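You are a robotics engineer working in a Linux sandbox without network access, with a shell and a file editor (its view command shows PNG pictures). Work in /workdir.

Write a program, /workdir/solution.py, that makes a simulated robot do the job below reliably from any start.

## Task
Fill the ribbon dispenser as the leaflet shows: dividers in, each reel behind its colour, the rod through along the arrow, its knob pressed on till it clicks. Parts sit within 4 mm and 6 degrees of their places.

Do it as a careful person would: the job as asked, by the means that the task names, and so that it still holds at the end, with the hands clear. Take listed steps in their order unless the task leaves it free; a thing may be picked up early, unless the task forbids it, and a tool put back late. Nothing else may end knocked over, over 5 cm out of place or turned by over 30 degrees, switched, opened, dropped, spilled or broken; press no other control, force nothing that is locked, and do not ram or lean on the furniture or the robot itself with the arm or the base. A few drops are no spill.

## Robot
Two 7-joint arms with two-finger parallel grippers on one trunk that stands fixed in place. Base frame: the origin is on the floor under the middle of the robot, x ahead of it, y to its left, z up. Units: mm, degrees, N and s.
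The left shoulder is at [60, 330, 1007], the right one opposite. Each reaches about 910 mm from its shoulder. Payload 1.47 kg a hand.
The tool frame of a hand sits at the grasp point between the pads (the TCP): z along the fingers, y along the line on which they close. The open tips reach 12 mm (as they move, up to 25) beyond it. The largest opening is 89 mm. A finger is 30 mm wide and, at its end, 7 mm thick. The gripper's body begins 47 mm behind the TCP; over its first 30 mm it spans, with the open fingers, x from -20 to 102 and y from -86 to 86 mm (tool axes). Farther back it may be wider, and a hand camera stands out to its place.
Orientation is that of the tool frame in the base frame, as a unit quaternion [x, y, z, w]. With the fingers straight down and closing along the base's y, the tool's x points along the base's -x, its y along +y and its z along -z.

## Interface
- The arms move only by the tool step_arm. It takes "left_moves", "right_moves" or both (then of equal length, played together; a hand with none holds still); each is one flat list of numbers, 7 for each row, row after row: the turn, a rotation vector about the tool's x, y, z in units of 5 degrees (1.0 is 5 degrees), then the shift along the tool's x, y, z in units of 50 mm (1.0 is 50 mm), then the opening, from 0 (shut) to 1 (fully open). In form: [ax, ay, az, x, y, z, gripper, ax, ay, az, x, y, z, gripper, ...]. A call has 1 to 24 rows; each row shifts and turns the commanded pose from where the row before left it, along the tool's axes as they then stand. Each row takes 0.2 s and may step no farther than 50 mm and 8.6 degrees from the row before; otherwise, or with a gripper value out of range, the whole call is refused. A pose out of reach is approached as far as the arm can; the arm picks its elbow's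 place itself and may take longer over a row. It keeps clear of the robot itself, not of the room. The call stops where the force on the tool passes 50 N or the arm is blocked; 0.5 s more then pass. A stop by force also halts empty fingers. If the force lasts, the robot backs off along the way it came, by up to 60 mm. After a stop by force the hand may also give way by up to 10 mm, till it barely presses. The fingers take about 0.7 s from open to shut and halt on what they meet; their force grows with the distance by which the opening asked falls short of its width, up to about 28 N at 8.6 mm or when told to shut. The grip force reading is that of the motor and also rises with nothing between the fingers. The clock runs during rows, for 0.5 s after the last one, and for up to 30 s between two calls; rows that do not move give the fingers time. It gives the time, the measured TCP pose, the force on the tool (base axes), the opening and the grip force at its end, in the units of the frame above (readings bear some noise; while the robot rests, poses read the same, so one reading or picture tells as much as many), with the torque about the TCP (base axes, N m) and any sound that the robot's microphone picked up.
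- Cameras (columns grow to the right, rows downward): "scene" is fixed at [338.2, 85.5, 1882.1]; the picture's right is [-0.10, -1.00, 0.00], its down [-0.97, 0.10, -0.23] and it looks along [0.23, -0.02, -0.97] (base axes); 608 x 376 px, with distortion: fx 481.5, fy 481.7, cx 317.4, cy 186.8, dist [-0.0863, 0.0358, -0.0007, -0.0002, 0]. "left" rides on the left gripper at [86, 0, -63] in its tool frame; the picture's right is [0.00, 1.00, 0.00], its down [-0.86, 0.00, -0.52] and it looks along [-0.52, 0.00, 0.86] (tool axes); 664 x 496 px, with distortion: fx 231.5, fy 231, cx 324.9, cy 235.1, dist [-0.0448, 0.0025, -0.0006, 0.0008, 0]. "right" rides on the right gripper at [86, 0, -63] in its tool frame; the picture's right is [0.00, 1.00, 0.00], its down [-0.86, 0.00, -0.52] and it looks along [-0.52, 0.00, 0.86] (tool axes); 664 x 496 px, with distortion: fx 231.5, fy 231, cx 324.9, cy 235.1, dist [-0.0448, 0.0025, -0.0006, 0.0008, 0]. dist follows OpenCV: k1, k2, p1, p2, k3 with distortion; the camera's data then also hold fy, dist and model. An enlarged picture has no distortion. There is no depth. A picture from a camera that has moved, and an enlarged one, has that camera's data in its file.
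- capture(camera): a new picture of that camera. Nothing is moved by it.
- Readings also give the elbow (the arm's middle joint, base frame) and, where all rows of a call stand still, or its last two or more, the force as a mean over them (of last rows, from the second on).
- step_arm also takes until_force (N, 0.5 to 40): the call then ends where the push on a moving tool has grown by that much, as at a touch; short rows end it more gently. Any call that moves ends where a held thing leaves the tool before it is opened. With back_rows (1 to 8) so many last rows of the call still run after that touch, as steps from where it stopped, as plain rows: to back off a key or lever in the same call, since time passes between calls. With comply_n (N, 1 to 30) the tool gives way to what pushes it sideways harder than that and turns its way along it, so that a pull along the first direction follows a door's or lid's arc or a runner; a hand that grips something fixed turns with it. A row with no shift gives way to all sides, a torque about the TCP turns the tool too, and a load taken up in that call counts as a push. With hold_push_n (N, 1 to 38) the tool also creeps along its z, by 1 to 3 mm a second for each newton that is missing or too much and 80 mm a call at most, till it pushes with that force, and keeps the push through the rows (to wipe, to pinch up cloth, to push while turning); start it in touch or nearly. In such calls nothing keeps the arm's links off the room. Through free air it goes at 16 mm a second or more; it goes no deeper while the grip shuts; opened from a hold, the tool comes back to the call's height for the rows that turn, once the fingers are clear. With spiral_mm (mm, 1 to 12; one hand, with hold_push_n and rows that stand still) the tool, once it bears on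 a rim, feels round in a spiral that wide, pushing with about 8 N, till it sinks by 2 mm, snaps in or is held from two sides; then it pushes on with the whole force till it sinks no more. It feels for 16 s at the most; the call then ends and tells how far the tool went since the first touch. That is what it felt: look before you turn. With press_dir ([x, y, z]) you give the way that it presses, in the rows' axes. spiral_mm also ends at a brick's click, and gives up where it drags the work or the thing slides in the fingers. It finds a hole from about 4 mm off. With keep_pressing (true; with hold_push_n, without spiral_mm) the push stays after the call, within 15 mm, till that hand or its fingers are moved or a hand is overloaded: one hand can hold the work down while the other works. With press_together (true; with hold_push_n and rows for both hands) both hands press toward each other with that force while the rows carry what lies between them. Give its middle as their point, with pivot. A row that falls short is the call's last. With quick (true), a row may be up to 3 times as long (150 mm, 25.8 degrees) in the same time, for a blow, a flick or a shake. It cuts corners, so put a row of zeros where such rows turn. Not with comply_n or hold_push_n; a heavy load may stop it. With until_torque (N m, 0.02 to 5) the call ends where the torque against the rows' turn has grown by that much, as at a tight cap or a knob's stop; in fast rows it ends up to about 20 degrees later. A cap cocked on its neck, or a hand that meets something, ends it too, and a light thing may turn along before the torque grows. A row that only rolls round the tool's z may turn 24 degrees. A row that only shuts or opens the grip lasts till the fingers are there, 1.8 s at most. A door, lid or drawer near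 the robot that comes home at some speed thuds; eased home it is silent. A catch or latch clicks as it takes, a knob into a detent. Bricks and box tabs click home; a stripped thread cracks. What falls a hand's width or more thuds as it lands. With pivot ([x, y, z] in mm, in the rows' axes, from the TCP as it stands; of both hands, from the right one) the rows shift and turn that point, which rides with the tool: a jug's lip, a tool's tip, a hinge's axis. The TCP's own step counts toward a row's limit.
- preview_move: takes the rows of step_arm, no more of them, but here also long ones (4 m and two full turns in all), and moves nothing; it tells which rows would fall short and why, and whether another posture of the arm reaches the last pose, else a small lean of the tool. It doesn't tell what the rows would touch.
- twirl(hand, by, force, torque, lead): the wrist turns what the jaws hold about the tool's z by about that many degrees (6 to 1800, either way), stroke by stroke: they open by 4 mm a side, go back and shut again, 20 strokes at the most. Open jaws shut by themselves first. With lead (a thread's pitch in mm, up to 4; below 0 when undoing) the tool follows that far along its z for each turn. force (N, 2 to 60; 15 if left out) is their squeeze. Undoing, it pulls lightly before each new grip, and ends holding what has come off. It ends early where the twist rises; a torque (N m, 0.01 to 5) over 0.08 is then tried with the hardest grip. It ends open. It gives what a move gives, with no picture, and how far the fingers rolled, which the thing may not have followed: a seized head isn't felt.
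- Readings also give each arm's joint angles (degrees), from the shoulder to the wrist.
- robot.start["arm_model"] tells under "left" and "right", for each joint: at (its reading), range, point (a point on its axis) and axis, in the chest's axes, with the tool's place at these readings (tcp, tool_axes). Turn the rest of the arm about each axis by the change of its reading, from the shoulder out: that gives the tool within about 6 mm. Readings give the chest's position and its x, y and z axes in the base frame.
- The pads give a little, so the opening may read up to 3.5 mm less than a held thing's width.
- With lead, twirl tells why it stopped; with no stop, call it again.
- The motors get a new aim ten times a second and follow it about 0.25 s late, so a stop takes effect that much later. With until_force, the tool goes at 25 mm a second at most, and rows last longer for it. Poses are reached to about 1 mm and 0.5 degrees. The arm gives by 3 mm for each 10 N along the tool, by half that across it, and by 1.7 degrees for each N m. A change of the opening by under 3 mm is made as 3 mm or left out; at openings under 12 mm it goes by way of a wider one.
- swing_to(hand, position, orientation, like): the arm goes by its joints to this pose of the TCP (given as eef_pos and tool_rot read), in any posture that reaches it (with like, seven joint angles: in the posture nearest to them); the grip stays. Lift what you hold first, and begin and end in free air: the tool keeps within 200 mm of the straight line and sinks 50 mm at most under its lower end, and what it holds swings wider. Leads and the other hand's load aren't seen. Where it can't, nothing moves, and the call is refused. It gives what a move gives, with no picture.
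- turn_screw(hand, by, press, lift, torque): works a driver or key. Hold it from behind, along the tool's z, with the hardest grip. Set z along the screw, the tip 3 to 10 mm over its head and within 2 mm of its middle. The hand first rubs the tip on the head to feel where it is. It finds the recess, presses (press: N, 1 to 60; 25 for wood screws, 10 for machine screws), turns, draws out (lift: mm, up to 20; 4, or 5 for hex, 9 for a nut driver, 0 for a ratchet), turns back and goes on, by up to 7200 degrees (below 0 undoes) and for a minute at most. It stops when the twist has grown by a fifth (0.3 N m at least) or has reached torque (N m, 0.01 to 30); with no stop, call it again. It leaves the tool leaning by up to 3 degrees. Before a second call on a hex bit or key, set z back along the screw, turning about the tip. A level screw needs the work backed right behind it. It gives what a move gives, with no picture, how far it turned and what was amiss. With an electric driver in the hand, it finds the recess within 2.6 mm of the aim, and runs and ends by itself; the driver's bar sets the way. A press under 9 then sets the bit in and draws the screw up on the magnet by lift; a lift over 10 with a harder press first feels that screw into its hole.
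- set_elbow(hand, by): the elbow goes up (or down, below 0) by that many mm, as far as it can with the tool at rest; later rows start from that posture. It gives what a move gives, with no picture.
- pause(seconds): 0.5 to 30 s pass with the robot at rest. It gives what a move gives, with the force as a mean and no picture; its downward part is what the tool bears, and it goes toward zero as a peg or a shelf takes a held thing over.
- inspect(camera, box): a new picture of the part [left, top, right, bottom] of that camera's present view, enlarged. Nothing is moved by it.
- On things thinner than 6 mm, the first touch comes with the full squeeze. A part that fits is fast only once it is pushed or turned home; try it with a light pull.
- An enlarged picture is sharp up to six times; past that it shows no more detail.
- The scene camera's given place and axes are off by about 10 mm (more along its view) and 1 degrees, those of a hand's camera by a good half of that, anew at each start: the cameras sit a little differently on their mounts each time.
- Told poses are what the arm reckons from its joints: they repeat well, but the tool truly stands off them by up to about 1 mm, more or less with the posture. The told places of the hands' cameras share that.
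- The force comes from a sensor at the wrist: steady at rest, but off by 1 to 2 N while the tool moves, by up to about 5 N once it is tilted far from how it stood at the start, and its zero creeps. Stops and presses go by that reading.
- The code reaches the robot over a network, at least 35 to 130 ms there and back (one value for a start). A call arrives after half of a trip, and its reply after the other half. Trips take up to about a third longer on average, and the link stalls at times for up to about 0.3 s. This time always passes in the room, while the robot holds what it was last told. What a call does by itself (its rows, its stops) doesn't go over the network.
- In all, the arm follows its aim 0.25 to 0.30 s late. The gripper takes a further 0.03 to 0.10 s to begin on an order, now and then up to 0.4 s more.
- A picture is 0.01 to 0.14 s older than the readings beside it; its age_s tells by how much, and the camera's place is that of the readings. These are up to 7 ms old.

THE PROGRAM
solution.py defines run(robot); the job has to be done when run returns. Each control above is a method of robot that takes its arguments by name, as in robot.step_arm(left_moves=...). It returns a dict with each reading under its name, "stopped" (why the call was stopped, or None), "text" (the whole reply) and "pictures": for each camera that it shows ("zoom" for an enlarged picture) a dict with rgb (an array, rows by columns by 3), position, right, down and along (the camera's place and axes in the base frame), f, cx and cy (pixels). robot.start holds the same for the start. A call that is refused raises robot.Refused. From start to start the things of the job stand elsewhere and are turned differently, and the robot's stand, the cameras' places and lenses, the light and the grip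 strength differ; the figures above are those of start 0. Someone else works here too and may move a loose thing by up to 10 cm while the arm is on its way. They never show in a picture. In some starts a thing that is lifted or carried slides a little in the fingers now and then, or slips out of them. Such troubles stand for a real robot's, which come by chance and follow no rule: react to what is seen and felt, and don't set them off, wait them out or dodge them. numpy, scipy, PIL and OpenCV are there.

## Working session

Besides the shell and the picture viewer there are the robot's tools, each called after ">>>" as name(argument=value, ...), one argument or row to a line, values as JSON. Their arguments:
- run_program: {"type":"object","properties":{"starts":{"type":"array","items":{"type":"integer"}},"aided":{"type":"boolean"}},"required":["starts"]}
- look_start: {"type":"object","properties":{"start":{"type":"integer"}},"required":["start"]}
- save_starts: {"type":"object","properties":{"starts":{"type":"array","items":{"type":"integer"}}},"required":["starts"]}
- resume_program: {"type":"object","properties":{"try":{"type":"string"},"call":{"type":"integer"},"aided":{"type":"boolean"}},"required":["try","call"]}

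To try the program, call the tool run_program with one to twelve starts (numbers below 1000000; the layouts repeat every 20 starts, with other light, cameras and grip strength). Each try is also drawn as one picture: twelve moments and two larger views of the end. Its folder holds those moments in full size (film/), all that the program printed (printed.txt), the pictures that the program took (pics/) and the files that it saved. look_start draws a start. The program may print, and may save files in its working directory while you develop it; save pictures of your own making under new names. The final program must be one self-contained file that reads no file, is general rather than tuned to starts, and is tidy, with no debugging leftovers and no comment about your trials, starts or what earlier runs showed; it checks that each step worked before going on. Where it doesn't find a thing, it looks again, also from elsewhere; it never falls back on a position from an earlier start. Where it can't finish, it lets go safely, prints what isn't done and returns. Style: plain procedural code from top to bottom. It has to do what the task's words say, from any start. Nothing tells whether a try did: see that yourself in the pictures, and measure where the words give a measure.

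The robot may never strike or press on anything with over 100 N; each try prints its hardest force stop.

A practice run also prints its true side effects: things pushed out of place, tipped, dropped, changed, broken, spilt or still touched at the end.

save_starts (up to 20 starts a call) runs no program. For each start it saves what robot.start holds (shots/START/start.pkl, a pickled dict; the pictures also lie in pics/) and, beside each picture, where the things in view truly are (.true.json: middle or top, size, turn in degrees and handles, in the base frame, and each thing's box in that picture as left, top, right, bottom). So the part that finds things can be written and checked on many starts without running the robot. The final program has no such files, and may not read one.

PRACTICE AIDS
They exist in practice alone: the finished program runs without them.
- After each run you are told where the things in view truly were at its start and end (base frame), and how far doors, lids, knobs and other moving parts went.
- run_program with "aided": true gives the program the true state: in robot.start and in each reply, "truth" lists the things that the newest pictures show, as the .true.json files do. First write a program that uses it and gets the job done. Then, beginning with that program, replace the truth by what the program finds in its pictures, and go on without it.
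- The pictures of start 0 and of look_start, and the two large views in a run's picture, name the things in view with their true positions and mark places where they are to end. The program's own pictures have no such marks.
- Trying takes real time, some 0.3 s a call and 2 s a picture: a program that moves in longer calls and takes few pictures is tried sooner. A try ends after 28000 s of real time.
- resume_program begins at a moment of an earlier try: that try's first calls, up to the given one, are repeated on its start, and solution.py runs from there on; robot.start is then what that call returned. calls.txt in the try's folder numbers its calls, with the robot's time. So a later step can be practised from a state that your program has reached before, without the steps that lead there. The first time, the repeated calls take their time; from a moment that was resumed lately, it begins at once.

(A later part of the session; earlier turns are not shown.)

>>> run_program(
  starts=[210,211,212,213,214,215,216,217,218,219],
)

```text
start 210: the program ran to its end; ended at 945 s after 549 calls; force stops 0; side effects: none; picture: runs/036_start210/film.png
truly, at the start (base frame, mm): dispenser frame middle [467.0, 32.0, 768.0], turned 102.0 degrees; ribbon divider middle [585.0, 430.0, 768.0], turned -91.0 degrees; ribbon divider middle [584.0, 382.0, 768.0], turned -91.0 degrees; ribbon divider middle [583.0, 334.0, 768.0], turned -91.0 degrees; ribbon divider middle [582.0, 286.0, 768.0], turned -91.0 degrees; ribbon divider middle [582.0, 238.0, 768.0], turned -91.0 degrees; blue satin reel middle [589.0, -254.0, 771.0], turned 180.0 degrees; yellow satin reel middle [479.0, -329.0, 771.0], turned 180.0 degrees; red satin reel middle [479.0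, -179.0, 771.0], turned 180.0 degrees; green satin reel middle [589.0, -179.0, 771.0], turned 180.0 degrees; purple satin reel middle [589.0, -329.0, 771.0], turned 180.0 degrees; orange satin reel middle [479.0, -254.0, 771.0], turned 180.0 degrees; ribbon rod middle [490.0, 335.0, 763.0], turned -1.0 degrees; rod end knob middle [430.0, 296.0, 762.0], turned -83.0 degrees; white reel tray middle [549.0, -254.0, 746.0], turned -90.0 degrees; pink parts tray middle [531.0, 335.0, 752.0], turned -91.0 degrees
truly, at the end (base frame, mm): dispenser frame middle [542.0, 52.0, 768.0], turned -90.0 degrees; ribbon divider middle [542.0, 52.0, 773.0], turned -90.0 degrees; ribbon divider middle [542.0, 90.0, 773.0], turned -90.0 degrees; ribbon divider middle [542.0, 128.0, 773.0], turned -90.0 degrees; ribbon divider middle [541.0, -24.0, 773.0], turned -90.0 degrees; ribbon divider middle [541.0, 14.0, 773.0], turned -90.0 degrees; blue satin reel middle [540.0, 147.0, 776.0], turned 0.0 degrees; yellow satin reel middle [542.0, 108.0, 776.0], turned 0.0 degrees; red satin reel middle [542.0, 70.0, 776.0], turned -180.0 degrees; green satin reel middle [542.0, 32.0, 776.0], turned 0.0 degrees; purple satin reel middle [541.0, -6.0, 776.0], turned 0.0 degrees; orange satin reel middle [541.0, -44.0, 776.0], turned 0.0 degrees; ribbon rod middle [541.0, 55.0, 775.0], turned 0.0 degrees; rod end knob middle [541.0, -78.0, 775.0], turned 180.0 degrees; pink parts tray middle [531.0, 335.0, 752.0], turned -91.0 degrees; white reel tray middle [549.0, -254.0, 746.0], turned -90.0 degrees
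The dispenser is filled.

start 211: the program ran to its end; ended at 960 s after 552 calls; force stops 0; side effects: none; picture: runs/036_start211/film.png
truly, at the start (base frame, mm): dispenser frame middle [509.0, -53.0, 768.0], turned 50.0 degrees; ribbon divider middle [637.0, 326.0, 768.0], turned -90.0 degrees; ribbon divider middle [637.0, 278.0, 768.0], turned -90.0 degrees; ribbon divider middle [637.0, 230.0, 768.0], turned -90.0 degrees; ribbon divider middle [637.0, 182.0, 768.0], turned -90.0 degrees; ribbon divider middle [637.0, 134.0, 768.0], turned -90.0 degrees; blue satin reel middle [634.0, -337.0, 771.0], turned 180.0 degrees; yellow satin reel middle [524.0, -412.0, 771.0], turned 180.0 degrees; red satin reel middle [525.0, -262.0, 771.0], turned 180.0 degrees; green satin reel middle [635.0, -262.0, 771.0], turned 180.0 degrees; purple satin reel middle [634.0, -412.0, 771.0], turned 180.0 degrees; orange satin reel middle [524.0, -337.0, 771.0], turned 180.0 degrees; ribbon rod middle [544.0, 230.0, 763.0], turned 0.0 degrees; rod end knob middle [485.0, 190.0, 762.0], turned -82.0 degrees; white reel tray middle [594.0, -337.0, 746.0], turned -90.0 degrees; ribbon dispenser leaflet middle [851.0, -103.0, 873.0], turned -94.0 degrees
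truly, at the end (base frame, mm): dispenser frame middle [593.0, -44.0, 768.0], turned -90.0 degrees; ribbon divider middle [593.0, -6.0, 773.0], turned -90.0 degrees; ribbon divider middle [592.0, 32.0, 773.0], turned -90.0 degrees; ribbon divider middle [594.0, -120.0, 773.0], turned -90.0 degrees; ribbon divider middle [593.0, -82.0, 773.0], turned -90.0 degrees; ribbon divider middle [594.0, -44.0, 773.0], turned -90.0 degrees; blue satin reel middle [593.0, 51.0, 776.0], turned -180.0 degrees; yellow satin reel middle [594.0, 13.0, 776.0], turned -180.0 degrees; red satin reel middle [593.0, -26.0, 776.0], turned -180.0 degrees; green satin reel middle [593.0, -64.0, 776.0], turned -180.0 degrees; purple satin reel middle [594.0, -101.0, 776.0], turned 180.0 degrees; orange satin reel middle [594.0, -140.0, 776.0], turned -180.0 degrees; ribbon rod middle [592.0, -42.0, 775.0], turned 0.0 degrees; rod end knob middle [593.0, -175.0, 775.0], turned -180.0 degrees; white reel tray middle [595.0, -337.0, 746.0], turned -90.0 degrees; pink parts tray middle [585.0, 229.0, 752.0], turned -90.0 degrees
The dispenser is filled.

start 212: the program ran to its end; ended at 936 s after 559 calls; force stops 0; side effects: none; picture: runs/036_start212/film.png
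truly, at the start (base frame, mm): dispenser frame middle [490.0, -114.0, 768.0], turned 65.0 degrees; ribbon divider middle [535.0, 279.0, 768.0], turned -90.0 degrees; ribbon divider middle [535.0, 231.0, 768.0], turned -90.0 degrees; ribbon divider middle [535.0, 183.0, 768.0], turned -90.0 degrees; ribbon divider middle [536.0, 135.0, 768.0], turned -90.0 degrees; ribbon divider middle [536.0, 87.0, 768.0], turned -90.0 degrees; blue satin reel middle [520.0, -410.0, 771.0], turned -180.0 degrees; yellow satin reel middle [410.0, -485.0, 771.0], turned -180.0 degrees; red satin reel middle [410.0, -335.0, 771.0], turned -180.0 degrees; green satin reel middle [520.0, -335.0, 771.0], turned -180.0 degrees; purple satin reel middle [520.0, -485.0, 771.0], turned -180.0 degrees; orange satin reel middle [410.0, -410.0, 771.0], turned -180.0 degrees; ribbon rod middle [443.0, 182.0, 763.0], turned 0.0 degrees; rod end knob middle [384.0, 142.0, 762.0], turned -81.0 degrees; pink parts tray middle [483.0, 182.0, 752.0], turned -90.0 degrees; white reel tray middle [480.0, -410.0, 746.0], turned -90.0 degrees
truly, at the end (base frame, mm): dispenser frame middle [491.0, -115.0, 768.0], turned -90.0 degrees; ribbon divider middle [491.0, -38.0, 773.0], turned -90.0 degrees; ribbon divider middle [491.0, -76.0, 773.0], turned -90.0 degrees; ribbon divider middle [491.0, -114.0, 773.0], turned -90.0 degrees; ribbon divider middle [491.0, -190.0, 773.0], turned -90.0 degrees; ribbon divider middle [491.0, -152.0, 773.0], turned -90.0 degrees; blue satin reel middle [491.0, -20.0, 776.0], turned -180.0 degrees; yellow satin reel middle [491.0, -57.0, 776.0], turned 180.0 degrees; red satin reel middle [491.0, -95.0, 776.0], turned -180.0 degrees; green satin reel middle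 [492.0, -133.0, 776.0], turned -180.0 degrees; purple satin reel middle [491.0, -171.0, 776.0], turned 180.0 degrees; orange satin reel middle [491.0, -209.0, 776.0], turned -180.0 degrees; ribbon rod middle [490.0, -112.0, 775.0], turned 0.0 degrees; rod end knob middle [491.0, -245.0, 775.0], turned 0.0 degrees; white reel tray middle [480.0, -410.0, 746.0], turned -90.0 degrees; pink parts tray middle [483.0, 183.0, 752.0], turned -89.0 degrees
The dispenser is filled.

start 213: the program ran to its end; ended at 921 s after 547 calls; force stops 0; side effects: none; picture: runs/036_start213/film.png
truly, at the start (base frame, mm): dispenser frame middle [513.0, -79.0, 768.0], turned -40.0 degrees; ribbon divider middle [637.0, 326.0, 768.0], turned -90.0 degrees; ribbon divider middle [637.0, 278.0, 768.0], turned -90.0 degrees; ribbon divider middle [637.0, 230.0, 768.0], turned -90.0 degrees; ribbon divider middle [637.0, 182.0, 768.0], turned -90.0 degrees; ribbon divider middle [637.0, 134.0, 768.0], turned -90.0 degrees; blue satin reel middle [616.0, -354.0, 771.0], turned 176.0 degrees; yellow satin reel middle [501.0, -421.0, 771.0], turned 176.0 degrees; red satin reel middle [511.0, -272.0, 771.0], turned 176.0 degrees; green satin reel middle [621.0, -279.0, 771.0], turned 176.0 degrees; purple satin reel middle [611.0, -429.0, 771.0], turned 176.0 degrees; orange satin reel middle [506.0, -347.0, 771.0], turned 176.0 degrees; ribbon rod middle [544.0, 230.0, 763.0], turned 0.0 degrees; rod end knob middle [485.0, 190.0, 762.0], turned -82.0 degrees; white reel tray middle [576.0, -351.0, 746.0], turned -94.0 degrees
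truly, at the end (base frame, mm): dispenser frame middle [593.0, -51.0, 768.0], turned -90.0 degrees; ribbon divider middle [592.0, 25.0, 773.0], turned -90.0 degrees; ribbon divider middle [592.0, -13.0, 773.0], turned -90.0 degrees; ribbon divider middle [593.0, -89.0, 773.0], turned -90.0 degrees; ribbon divider middle [592.0, -127.0, 773.0], turned -90.0 degrees; ribbon divider middle [592.0, -51.0, 773.0], turned -90.0 degrees; blue satin reel middle [595.0, 46.0, 776.0], turned -180.0 degrees; yellow satin reel middle [593.0, 6.0, 776.0], turned -179.0 degrees; red satin reel middle [592.0, -32.0, 776.0], turned -180.0 degrees; green satin reel middle [593.0, -70.0, 776.0], turned -180.0 degrees; purple satin reel middle [593.0, -108.0, 776.0], turned 0.0 degrees; orange satin reel middle [594.0, -146.0, 776.0], turned 0.0 degrees; ribbon rod middle [592.0, -48.0, 775.0], turned 0.0 degrees; rod end knob middle [592.0, -181.0, 775.0], turned 0.0 degrees; white reel tray middle [576.0, -351.0, 746.0], turned -94.0 degrees; pink parts tray middle [585.0, 230.0, 752.0], turned -90.0 degrees
The dispenser is filled.

start 214: the program ran to its end; ended at 1194 s after 747 calls; force stops 0; side effects: none; picture: runs/036_start214/film.png
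truly, at the start (base frame, mm): dispenser frame middle [638.0, -15.0, 768.0], turned -175.0 degrees; ribbon divider middle [737.0, 426.0, 768.0], turned -90.0 degrees; ribbon divider middle [737.0, 378.0, 768.0], turned -90.0 degrees; ribbon divider middle [737.0, 330.0, 768.0], turned -90.0 degrees; ribbon divider middle [737.0, 282.0, 768.0], turned -90.0 degrees; ribbon divider middle [737.0, 234.0, 768.0], turned -90.0 degrees; blue satin reel middle [716.0, -243.0, 771.0], turned -175.0 degrees; yellow satin reel middle [612.0, -327.0, 771.0], turned -175.0 degrees; red satin reel middle [600.0, -177.0, 771.0], turned -175.0 degrees; green satin reel middle [709.0, -168.0, 771.0], turned -175.0 degrees; purple satin reel middle [722.0, -318.0, 771.0], turned -175.0 degrees; orange satin reel middle [606.0, -252.0, 771.0], turned -175.0 degrees; ribbon rod middle [644.0, 330.0, 763.0], turned 0.0 degrees; rod end knob middle [585.0, 290.0, 762.0], turned -82.0 degrees; white reel tray middle [676.0, -246.0, 746.0], turned -85.0 degrees
truly, at the end (base frame, mm): dispenser frame middle [588.0, 41.0, 768.0], turned -90.0 degrees; ribbon divider middle [588.0, 79.0, 773.0], turned -90.0 degrees; ribbon divider middle [588.0, 117.0, 773.0], turned -90.0 degrees; ribbon divider middle [588.0, 41.0, 773.0], turned -90.0 degrees; ribbon divider middle [588.0, -35.0, 773.0], turned -90.0 degrees; ribbon divider middle [588.0, 3.0, 773.0], turned -90.0 degrees; blue satin reel middle [587.0, 136.0, 776.0], turned 0.0 degrees; yellow satin reel middle [588.0, 97.0, 776.0], turned 0.0 degrees; red satin reel middle [588.0, 60.0, 776.0], turned 0.0 degrees; green satin reel middle [588.0, 22.0, 776.0], turned 0.0 degrees; purple satin reel middle [588.0, -17.0, 776.0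], turned 0.0 degrees; orange satin reel middle [588.0, -55.0, 776.0], turned 0.0 degrees; ribbon rod middle [588.0, 43.0, 775.0], turned 0.0 degrees; rod end knob middle [588.0, -89.0, 775.0], turned 180.0 degrees; pink parts tray middle [685.0, 330.0, 752.0], turned -90.0 degrees; white reel tray middle [675.0, -246.0, 746.0], turned -85.0 degrees
Trouble: the frame has been moved.
Trouble: the frame has been moved.
Trouble: the frame has been moved.
Trouble: the frame has been moved.
Trouble: the frame has been moved.
Trouble: the frame does not stay in its place.
Trouble: the frame has been moved.
Trouble: the frame has been moved.
The dispenser is filled.

start 215: the program ran to its end; ended at 1014 s after 588 calls; force stops 0; side effects: none; picture: runs/036_start215/film.png
truly, at the start (base frame, mm): dispenser frame middle [582.0, -122.0, 768.0], turned -160.0 degrees; ribbon divider middle [687.0, 276.0, 768.0], turned -90.0 degrees; ribbon divider middle [687.0, 228.0, 768.0], turned -90.0 degrees; ribbon divider middle [687.0, 180.0, 768.0], turned -90.0 degrees; ribbon divider middle [687.0, 132.0, 768.0], turned -90.0 degrees; ribbon divider middle [687.0, 84.0, 768.0], turned -90.0 degrees; blue satin reel middle [671.0, -393.0, 771.0], turned 178.0 degrees; yellow satin reel middle [558.0, -463.0, 771.0], turned 178.0 degrees; red satin reel middle [564.0, -314.0, 771.0], turned 178.0 degrees; green satin reel middle [674.0, -318.0, 771.0], turned 178.0 degrees; purple satin reel middle [668.0, -468.0, 771.0], turned 178.0 degrees; orange satin reel middle [561.0, -388.0, 771.0], turned 178.0 degrees; ribbon rod middle [594.0, 180.0, 763.0], turned 0.0 degrees; rod end knob middle [535.0, 140.0, 762.0], turned -82.0 degrees;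 pink parts tray middle [635.0, 180.0, 752.0], turned -90.0 degrees; white reel tray middle [631.0, -391.0, 746.0], turned -92.0 degrees
truly, at the end (base frame, mm): dispenser frame middle [540.0, -99.0, 768.0], turned -90.0 degrees; ribbon divider middle [540.0, -22.0, 773.0], turned -90.0 degrees; ribbon divider middle [540.0, -60.0, 773.0], turned -90.0 degrees; ribbon divider middle [539.0, -98.0, 773.0], turned -90.0 degrees; ribbon divider middle [539.0, -174.0, 773.0], turned -90.0 degrees; ribbon divider middle [539.0, -136.0, 773.0], turned -90.0 degrees; blue satin reel middle [542.0, -2.0, 776.0], turned 180.0 degrees; yellow satin reel middle [540.0, -41.0, 776.0], turned 180.0 degrees; red satin reel middle [539.0, -80.0, 776.0], turned 0.0 degrees; green satin reel middle [540.0, -118.0, 776.0], turned -180.0 degrees; purple satin reel middle [539.0, -156.0, 776.0], turned 0.0 degrees; orange satin reel middle [540.0, -194.0, 776.0], turned 0.0 degrees; ribbon rod middle [539.0, -96.0, 775.0], turned 0.0 degrees; rod end knob middle [539.0, -229.0, 775.0], turned 1.0 degrees; white reel tray middle [632.0, -391.0, 746.0], turned -92.0 degrees; pink parts tray middle [635.0, 180.0, 752.0], turned -90.0 degrees
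The dispenser is filled.

start 216: the program ran to its end; ended at 1033 s after 601 calls; force stops 0; side effects: none; picture: runs/036_start216/film.png
truly, at the start (base frame, mm): dispenser frame middle [691.0, -50.0, 768.0], turned 150.0 degrees; ribbon divider middle [737.0, 326.0, 768.0], turned -90.0 degrees; ribbon divider middle [737.0, 278.0, 768.0], turned -90.0 degrees; ribbon divider middle [737.0, 230.0, 768.0], turned -90.0 degrees; ribbon divider middle [737.0, 182.0, 768.0], turned -90.0 degrees; ribbon divider middle [737.0, 134.0, 768.0], turned -90.0 degrees; blue satin reel middle [706.0, -353.0, 771.0], turned -180.0 degrees; yellow satin reel middle [597.0, -429.0, 771.0], turned -180.0 degrees; red satin reel middle [596.0, -279.0, 771.0], turned -180.0 degrees; green satin reel middle [706.0, -278.0, 771.0], turned -180.0 degrees; purple satin reel middle [707.0, -428.0, 771.0], turned -180.0 degrees; orange satin reel middle [596.0, -354.0, 771.0], turned -180.0 degrees; ribbon rod middle [644.0, 230.0, 763.0], turned 0.0 degrees; rod end knob middle [585.0, 190.0, 762.0], turned -82.0 degrees; white reel tray middle [666.0, -353.0, 746.0], turned -90.0 degrees; ribbon dispenser leaflet middle [951.0, -142.0, 873.0], turned -88.0 degrees
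truly, at the end (base frame, mm): dispenser frame middle [588.0, -51.0, 768.0], turned -90.0 degrees; ribbon divider middle [589.0, 25.0, 773.0], turned -90.0 degrees; ribbon divider middle [588.0, -13.0, 773.0], turned -91.0 degrees; ribbon divider middle [589.0, -51.0, 773.0], turned -90.0 degrees; ribbon divider middle [588.0, -127.0, 773.0], turned -90.0 degrees; ribbon divider middle [588.0, -89.0, 773.0], turned -90.0 degrees; blue satin reel middle [589.0, 44.0, 776.0], turned 180.0 degrees; yellow satin reel middle [588.0, 5.0, 776.0], turned 0.0 degrees; red satin reel middle [588.0, -33.0, 776.0], turned -1.0 degrees; green satin reel middle [588.0, -71.0, 776.0], turned 0.0 degrees; purple satin reel middle [588.0, -109.0, 776.0], turned 0.0 degrees; orange satin reel middle [588.0, -147.0, 776.0], turned 0.0 degrees; ribbon rod middle [588.0, -48.0, 775.0], turned 0.0 degrees; rod end knob middle [588.0, -181.0, 775.0], turned 2.0 degrees; white reel tray middle [667.0, -353.0, 746.0], turned -90.0 degrees; pink parts tray middle [685.0, 231.0, 752.0], turned -90.0 degrees
The dispenser is filled.

start 217: the program ran to its end; ended at 1023 s after 606 calls; force stops 0; side effects: none; picture: runs/036_start217/film.png
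truly, at the start (base frame, mm): dispenser frame middle [640.0, -93.0, 768.0], turned 14.0 degrees; ribbon divider middle [687.0, 276.0, 768.0], turned -90.0 degrees; ribbon divider middle [687.0, 228.0, 768.0], turned -90.0 degrees; ribbon divider middle [687.0, 180.0, 768.0], turned -90.0 degrees; ribbon divider middle [687.0, 132.0, 768.0], turned -90.0 degrees; ribbon divider middle [687.0, 84.0, 768.0], turned -90.0 degrees; blue satin reel middle [679.0, -396.0, 771.0], turned 177.0 degrees; yellow satin reel middle [565.0, -466.0, 771.0], turned 177.0 degrees; red satin reel middle [573.0, -316.0, 771.0], turned 177.0 degrees; green satin reel middle [682.0, -321.0, 771.0], turned 177.0 degrees; purple satin reel middle [675.0, -471.0, 771.0], turned 177.0 degrees; orange satin reel middle [569.0, -391.0, 771.0], turned 177.0 degrees; ribbon rod middle [594.0, 180.0, 763.0], turned 0.0 degrees; rod end knob middle [535.0, 140.0, 762.0], turned -82.0 degrees; white reel tray middle [639.0, -394.0, 746.0], turned -93.0 degrees; pink parts tray middle [635.0, 180.0, 752.0], turned -90.0 degrees
truly, at the end (base frame, mm): dispenser frame middle [538.0, -104.0, 768.0], turned -90.0 degrees; ribbon divider middle [538.0, -104.0, 773.0], turned -90.0 degrees; ribbon divider middle [538.0, -66.0, 773.0], turned -90.0 degrees; ribbon divider middle [538.0, -28.0, 773.0], turned -90.0 degrees; ribbon divider middle [538.0, -179.0, 773.0], turned -90.0 degrees; ribbon divider middle [538.0, -141.0, 773.0], turned -90.0 degrees; blue satin reel middle [538.0, -8.0, 776.0], turned -180.0 degrees; yellow satin reel middle [538.0, -47.0, 776.0], turned 0.0 degrees; red satin reel middle [538.0, -84.0, 776.0], turned 0.0 degrees; green satin reel middle [537.0, -123.0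, 776.0], turned 0.0 degrees; purple satin reel middle [538.0, -160.0, 776.0], turned 180.0 degrees; orange satin reel middle [538.0, -199.0, 776.0], turned 0.0 degrees; ribbon rod middle [538.0, -101.0, 775.0], turned 0.0 degrees; rod end knob middle [538.0, -234.0, 775.0], turned 1.0 degrees; white reel tray middle [639.0, -394.0, 746.0], turned -93.0 degrees; pink parts tray middle [635.0, 180.0, 752.0], turned -90.0 degrees
The dispenser is filled.

start 218: the program ran to its end; ended at 921 s after 545 calls; force stops 0; side effects: none; picture: runs/036_start218/film.png
truly, at the start (base frame, mm): dispenser frame middle [464.0, 58.0, 768.0], turned 29.0 degrees; ribbon divider middle [537.0, 476.0, 768.0], turned -90.0 degrees; ribbon divider middle [537.0, 428.0, 768.0], turned -90.0 degrees; ribbon divider middle [537.0, 380.0, 768.0], turned -90.0 degrees; ribbon divider middle [537.0, 332.0, 768.0], turned -90.0 degrees; ribbon divider middle [537.0, 284.0, 768.0], turned -90.0 degrees; blue satin reel middle [523.0, -199.0, 771.0], turned -179.0 degrees; yellow satin reel middle [414.0, -275.0, 771.0], turned -179.0 degrees; red satin reel middle [412.0, -125.0, 771.0], turned -179.0 degrees; green satin reel middle [522.0, -124.0, 771.0], turned -179.0 degrees; purple satin reel middle [524.0, -274.0, 771.0], turned -179.0 degrees; orange satin reel middle [413.0, -200.0, 771.0], turned -179.0 degrees; ribbon rod middle [444.0, 380.0, 763.0], turned 0.0 degrees; rod end knob middle [385.0, 340.0, 762.0], turned -82.0 degrees; white reel tray middle [483.0, -199.0, 746.0], turned -89.0 degrees; ribbon dispenser leaflet middle [746.0, 48.0, 873.0], turned -88.0 degrees
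truly, at the end (base frame, mm): dispenser frame middle [494.0, 92.0, 768.0], turned -90.0 degrees; ribbon divider middle [494.0, 169.0, 773.0], turned -90.0 degrees; ribbon divider middle [493.0, 17.0, 773.0], turned -90.0 degrees; ribbon divider middle [494.0, 130.0, 773.0], turned -90.0 degrees; ribbon divider middle [494.0, 55.0, 773.0], turned -90.0 degrees; ribbon divider middle [494.0, 92.0, 773.0], turned -90.0 degrees; blue satin reel middle [493.0, 188.0, 776.0], turned 0.0 degrees; yellow satin reel middle [493.0, 150.0, 776.0], turned 0.0 degrees; red satin reel middle [493.0, 111.0, 776.0], turned 0.0 degrees; green satin reel middle [493.0, 74.0, 776.0], turned -1.0 degrees; purple satin reel middle [493.0, 35.0, 776.0], turned 0.0 degrees; orange satin reel middle [492.0, -3.0, 776.0], turned 0.0 degrees; ribbon rod middle [493.0, 95.0, 775.0], turned 0.0 degrees; rod end knob middle [493.0, -38.0, 775.0], turned 7.0 degrees; pink parts tray middle [485.0, 380.0, 752.0], turned -90.0 degrees; yellow t-shirt middle [650.0, -480.0, 780.0], its own corners (two of the hem, then the upper outer ends) [[637.0, -510.0, 751.0], [646.0, -452.0, 747.0], [621.0, -394.0, 746.0], [704.0, -530.0, 746.0]], the middle of its top edge [654.0, -437.0, 791.0], 17% lying open
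The dispenser is filled.

start 219: the program ran to its end; ended at 914 s after 547 calls; force stops 0; side effects: none; picture: runs/036_start219/film.png
truly, at the start (base frame, mm): dispenser frame middle [518.0, 16.0, 768.0], turned 34.0 degrees; ribbon divider middle [587.0, 426.0, 768.0], turned -90.0 degrees; ribbon divider middle [587.0, 378.0, 768.0], turned -90.0 degrees; ribbon divider middle [587.0, 330.0, 768.0], turned -90.0 degrees; ribbon divider middle [587.0, 282.0, 768.0], turned -90.0 degrees; ribbon divider middle [587.0, 234.0, 768.0], turned -90.0 degrees; blue satin reel middle [570.0, -260.0, 771.0], turned -180.0 degrees; yellow satin reel middle [460.0, -335.0, 771.0], turned -180.0 degrees; red satin reel middle [460.0, -185.0, 771.0], turned -180.0 degrees; green satin reel middle [570.0, -185.0, 771.0], turned -180.0 degrees; purple satin reel middle [570.0, -335.0, 771.0], turned -180.0 degrees; orange satin reel middle [460.0, -260.0, 771.0], turned -180.0 degrees; ribbon rod middle [494.0, 330.0, 763.0], turned 0.0 degrees; rod end knob middle [435.0, 290.0, 762.0], turned -82.0 degrees; white reel tray middle [530.0, -260.0, 746.0], turned -90.0 degrees; pink parts tray middle [535.0, 330.0, 752.0], turned -90.0 degrees
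truly, at the end (base frame, mm): dispenser frame middle [545.0, 40.0, 768.0], turned -90.0 degrees; ribbon divider middle [544.0, 117.0, 773.0], turned -90.0 degrees; ribbon divider middle [544.0, 41.0, 773.0], turned -90.0 degrees; ribbon divider middle [544.0, 79.0, 773.0], turned -90.0 degrees; ribbon divider middle [545.0, -35.0, 773.0], turned -90.0 degrees; ribbon divider middle [544.0, 2.0, 773.0], turned -90.0 degrees; blue satin reel middle [544.0, 135.0, 776.0], turned 0.0 degrees; yellow satin reel middle [545.0, 97.0, 776.0], turned 0.0 degrees; red satin reel middle [544.0, 59.0, 776.0], turned 0.0 degrees; green satin reel middle [545.0, 21.0, 776.0], turned 0.0 degrees; purple satin reel middle [545.0, -17.0, 776.0], turned 0.0 degrees; orange satin reel middle [545.0, -55.0, 776.0], turned 0.0 degrees; ribbon rod middle [544.0, 43.0, 775.0], turned 0.0 degrees; rod end knob middle [544.0, -90.0, 775.0], turned -180.0 degrees; pink parts tray middle [534.0, 330.0, 752.0], turned -90.0 degrees; white reel tray middle [531.0, -260.0, 746.0], turned -90.0 degrees
The dispenser is filled.
```

```bash
cd /workdir; ls; ls src; wc -l solution.py src/*; cat devmode.sh final.sh; grep -n "def move_frame" -A110 src/f_steps.py
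```

```text
__pycache__
cal_fing.pkl
cal_frames.pkl
cal_mounts.pkl
dev.py
devmode.sh
devrun.py
e1.py
final.sh
final_034.py
final_036.py
frame_x.npy
ft.py
ft2.py
g_fing.pkl
g_fing.py
g_frame.py
g_parts.py
geo.py
gfit.py
inject_off.json
lg.sh
lg2.sh
lib0.py
lib1.py
lint.py
m1.py
mont.py
my
pics
reg.py
rep.py
res.py
runs
shots
slips.py
solution.py
src
src_016
src_019
src_023
src_029
src_032
src_036
src_planA
start0
t1.py
t10.py
t11.py
t12.py
t13.py
t14.py
t15.py
t16.py
t17.py
t18.py
t19.py
t2.py
t20.py
t21.py
t22.py
t23.py
t24.py
t25.py
t26.py
t27.py
t28.py
t3.py
t30.py
t31.py
t32.py
t33.py
t34.py
t35.py
t36.py
t37.py
t38.py
t39.py
t4.py
t40.py
t41.py
t42.py
t43.py
t44.py
t45.py
t46.py
t47.py
t48.py
t49.py
t5.py
t50.py
t51.py
t52.py
t53.py
t54.py
t55.py
t56.py
t57.py
t58.py
t59.py
t6.py
t7.py
t8.py
t9.py
tchk.py
tcol.py
treach.py
a_base.py
a_model.py
b_fit.py
c_robot.py
d_find.py
e_hand.py
f_steps.py
z_run.py
  1640 solution.py
   130 src/a_base.py
    76 src/a_model.py
   192 src/b_fit.py
   272 src/c_robot.py
   343 src/d_find.py
   309 src/e_hand.py
   255 src/f_steps.py
    63 src/z_run.py
  3280 total
#!/bin/bash
cd /workdir; cp devrun.py solution.py
#!/bin/bash
cd /workdir; cat src/*.py > solution.py; python -c "import solution" && wc -l solution.py
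30:def move_frame():
31-    """Grip the frame across, lift it just over the trays' rims, bring it to its workplace and turn it there."""
32-    goal = STATE["workplace"] = workplace()
33-    frame, part = STATE["frame"], STATE["seated"]["frame"]
34-    choices = [(hand, grasp((x, 0, -24), heading, 0, 74)) for x in (0, -25, 25, -50, 50, -75, 75)
35-               for hand in HANDS for heading in (0, 180)]
36-    for hand, grip in sorted(choices, key=lambda c: abs(c[1][0, 3]) + stretch(c[0], frame @ c[1]) / 20):
37-        first, last = twist(hand, frame @ grip), twist(hand, goal @ grip)
38-        if abs(last - first) < 215 and abs(first) < 170 and all(reaches(hand, m @ grip) for m in (frame, goal)):
39-            break
40-    else:
41-        raise RuntimeError("no hand reaches the frame")
42-    park(OTHER[hand])
43-    travel(hand, shifted(frame @ grip, (0, 0, 130)), 89)
44-    locate_frame(hand)
45-    frame = STATE["frame"]
46-    go(hand, shifted(frame @ grip, (0, 0, 55)))
47-    locate_frame(hand)
48-    if norm((STATE["frame"] - frame)[:2, 3]) > 4:
49-        raise RuntimeError("the frame has been moved")
50-    if not move(hand, frame @ grip, step=10, until_force=5) or abs(jaws(hand, 63) - 74) > 3:
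51-        raise RuntimeError("the fingers did not shut on the frame")
52-    STATE["held"][hand] = (part, inv(grip))
53-    way = (frame, shifted(frame, (*(goal - frame)[:2, 3], 0)), shifted(goal, (0, 0, (frame - goal)[2, 3])))
54-    steer(hand, *(shifted(m, (0, 0, 19)) for m in way), step=16)
55-    steer(hand, shifted(goal, (0, 0, -1)), step=4, until_force=4)
56-    frame = tool(hand) @ inv(grip)
57-    STATE["frame"] = pose(frame[:3, 3], (0, 0, bearing(frame[:3, 0])))
58-    release(hand, 15)
59-
60-
61-def prepare():
62-    """Find the rod's forks and the frame, and read its label. Gives the colours along the arrow."""
63-    survey()
64-    STATE["forks"] = find(new_part("rod", "rod", 0, 250))[0, 3]
65-    find_frame()
66-    if STATE["frame"][0, 1] < 0:
67-        STATE["frame"] = STATE["frame"] @ ABOUT
68-    label = read_label()
69-    if label is None:
70-        STATE["frame"] = STATE["frame"] @ ABOUT
71-        move_frame()
72-        label = read_label()
73-    if label is None:
74-        raise RuntimeError("the label can't be read")
75-    colours, arrow = label
76-    STATE["table"], STATE["workplace"][2, 3] = STATE["frame"][2, 3] - AXIS, STATE["frame"][2, 3]
77-    if arrow < 0:
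78-        STATE["frame"] = STATE["frame"] @ ABOUT
79-    return colours[::int(arrow)]
80-
81-
82-def overview(hand):
83-    """See the whole frame from this hand's side; search for it if it is gone, and bring it back to its place."""
84-    for _ in range(5):
85-        try:
86-            off = inv(STATE["workplace"]) @ STATE["frame"]
87-            if (abs(off[:3, 3]) > (30, 12, 4)).any() or abs(bearing(off[:3, 0])) > 4:
88-                move_frame()
89-            park(OTHER[hand])
90-            travel(hand, viewpoint(STATE["frame"][:3, 3], -90 * SIDE[hand], 25, 270, 18), 89)
91-            before, view = STATE["frame"], locate_frame(hand)
92-            if norm((STATE["frame"] - before)[:3, 3]) < 8:
93-                return view
94-        except TROUBLES as trouble:
95-            let_go(trouble)
96-            find_frame()
97-    raise RuntimeError("the frame does not stay in its place")
98-
99-
100-def check(hand, parts):
101-    """Look at the frame. A part counts as seated once it sits true in its place, and until it is plainly off it.
102-    A divider or the knob also has to have been felt to go home."""
103-    view = overview(hand)
104-    for part in parts:
105-        seat = STATE["frame"] @ part["seat"]
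106-        at, share = fit([(view, part["shape"])], seat, part["play"], part["colour"], COARSE[1:], assembly(part["name"]))
107-        off = inv(seat) @ at
108-        if share > 0.45 and norm(off[:2, 3]) < 3.2 and abs(off[2, 3]) < 3.5 and off[0, 0] > np.cos(np.radians(5.5)):
109-            if part["kind"] in ("reel", "rod") or part.get("home"):
110-                STATE["seated"][part["name"]] = part
111-        elif (share < 0.38 or share > 0.6 and norm(off[:2, 3]) > 4) and not STATE["threaded"]:
112-            STATE["seated"].pop(part["name"], None)
113-            part["home"] = False
114-
115-
116-def insert_divider(part):
117-    """The left hand lowers it into its slot while the right one watches how it sits in the fingers."""
118-    fetch(part)
119-    carry("left", STATE["frame"] @ part["seat"])
120-    locate_frame("left")
121-    carry("left", STATE["frame"] @ part["seat"])
122-    travel("right", viewpoint(apply(STATE["frame"] @ part["seat"], (0, 0, 20)), 90, 50, 230), 89)
123-    for shifts in ((0, 0.7, -0.7), (0, 1.2, -1.2)):
124-        steer("left", STATE["frame"] @ part["seat"] @ pose((0, 0, 28)), step=10, until_force=3)
125-        views = [locate_frame("left"), look("left", DIVIDER, STATE["frame"] @ part["seat"], 25)]
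126-        STATE["frame"] = fit_frame(views, FINE)[0]
127-        regard("left", witness("right", DIVIDER, tool("left") @ STATE["held"]["left"][1])[1:])
128-        seat = STATE["frame"] @ part["seat"]
129-        for x in shifts:
130-            steer("left", seat @ pose((x, 0, 20)), step=5, rest=1, until_force=5)
131-            steer("left", seat @ pose((x, 0, -1)), step=3, until_force=3)
132-            if (inv(seat) @ tool("left") @ STATE["held"]["left"][1])[2, 3] < 2.8:
133-                part["home"] = True
134-                return release("left", 16)
135-    raise RuntimeError(f"the {part['name']} does not go into its slot")
136-
137-
138-def insert_reel(part):
139-    """The right hand sets it between the dividers, where the fingers have only a little room."""
140-    fetch(part)
```

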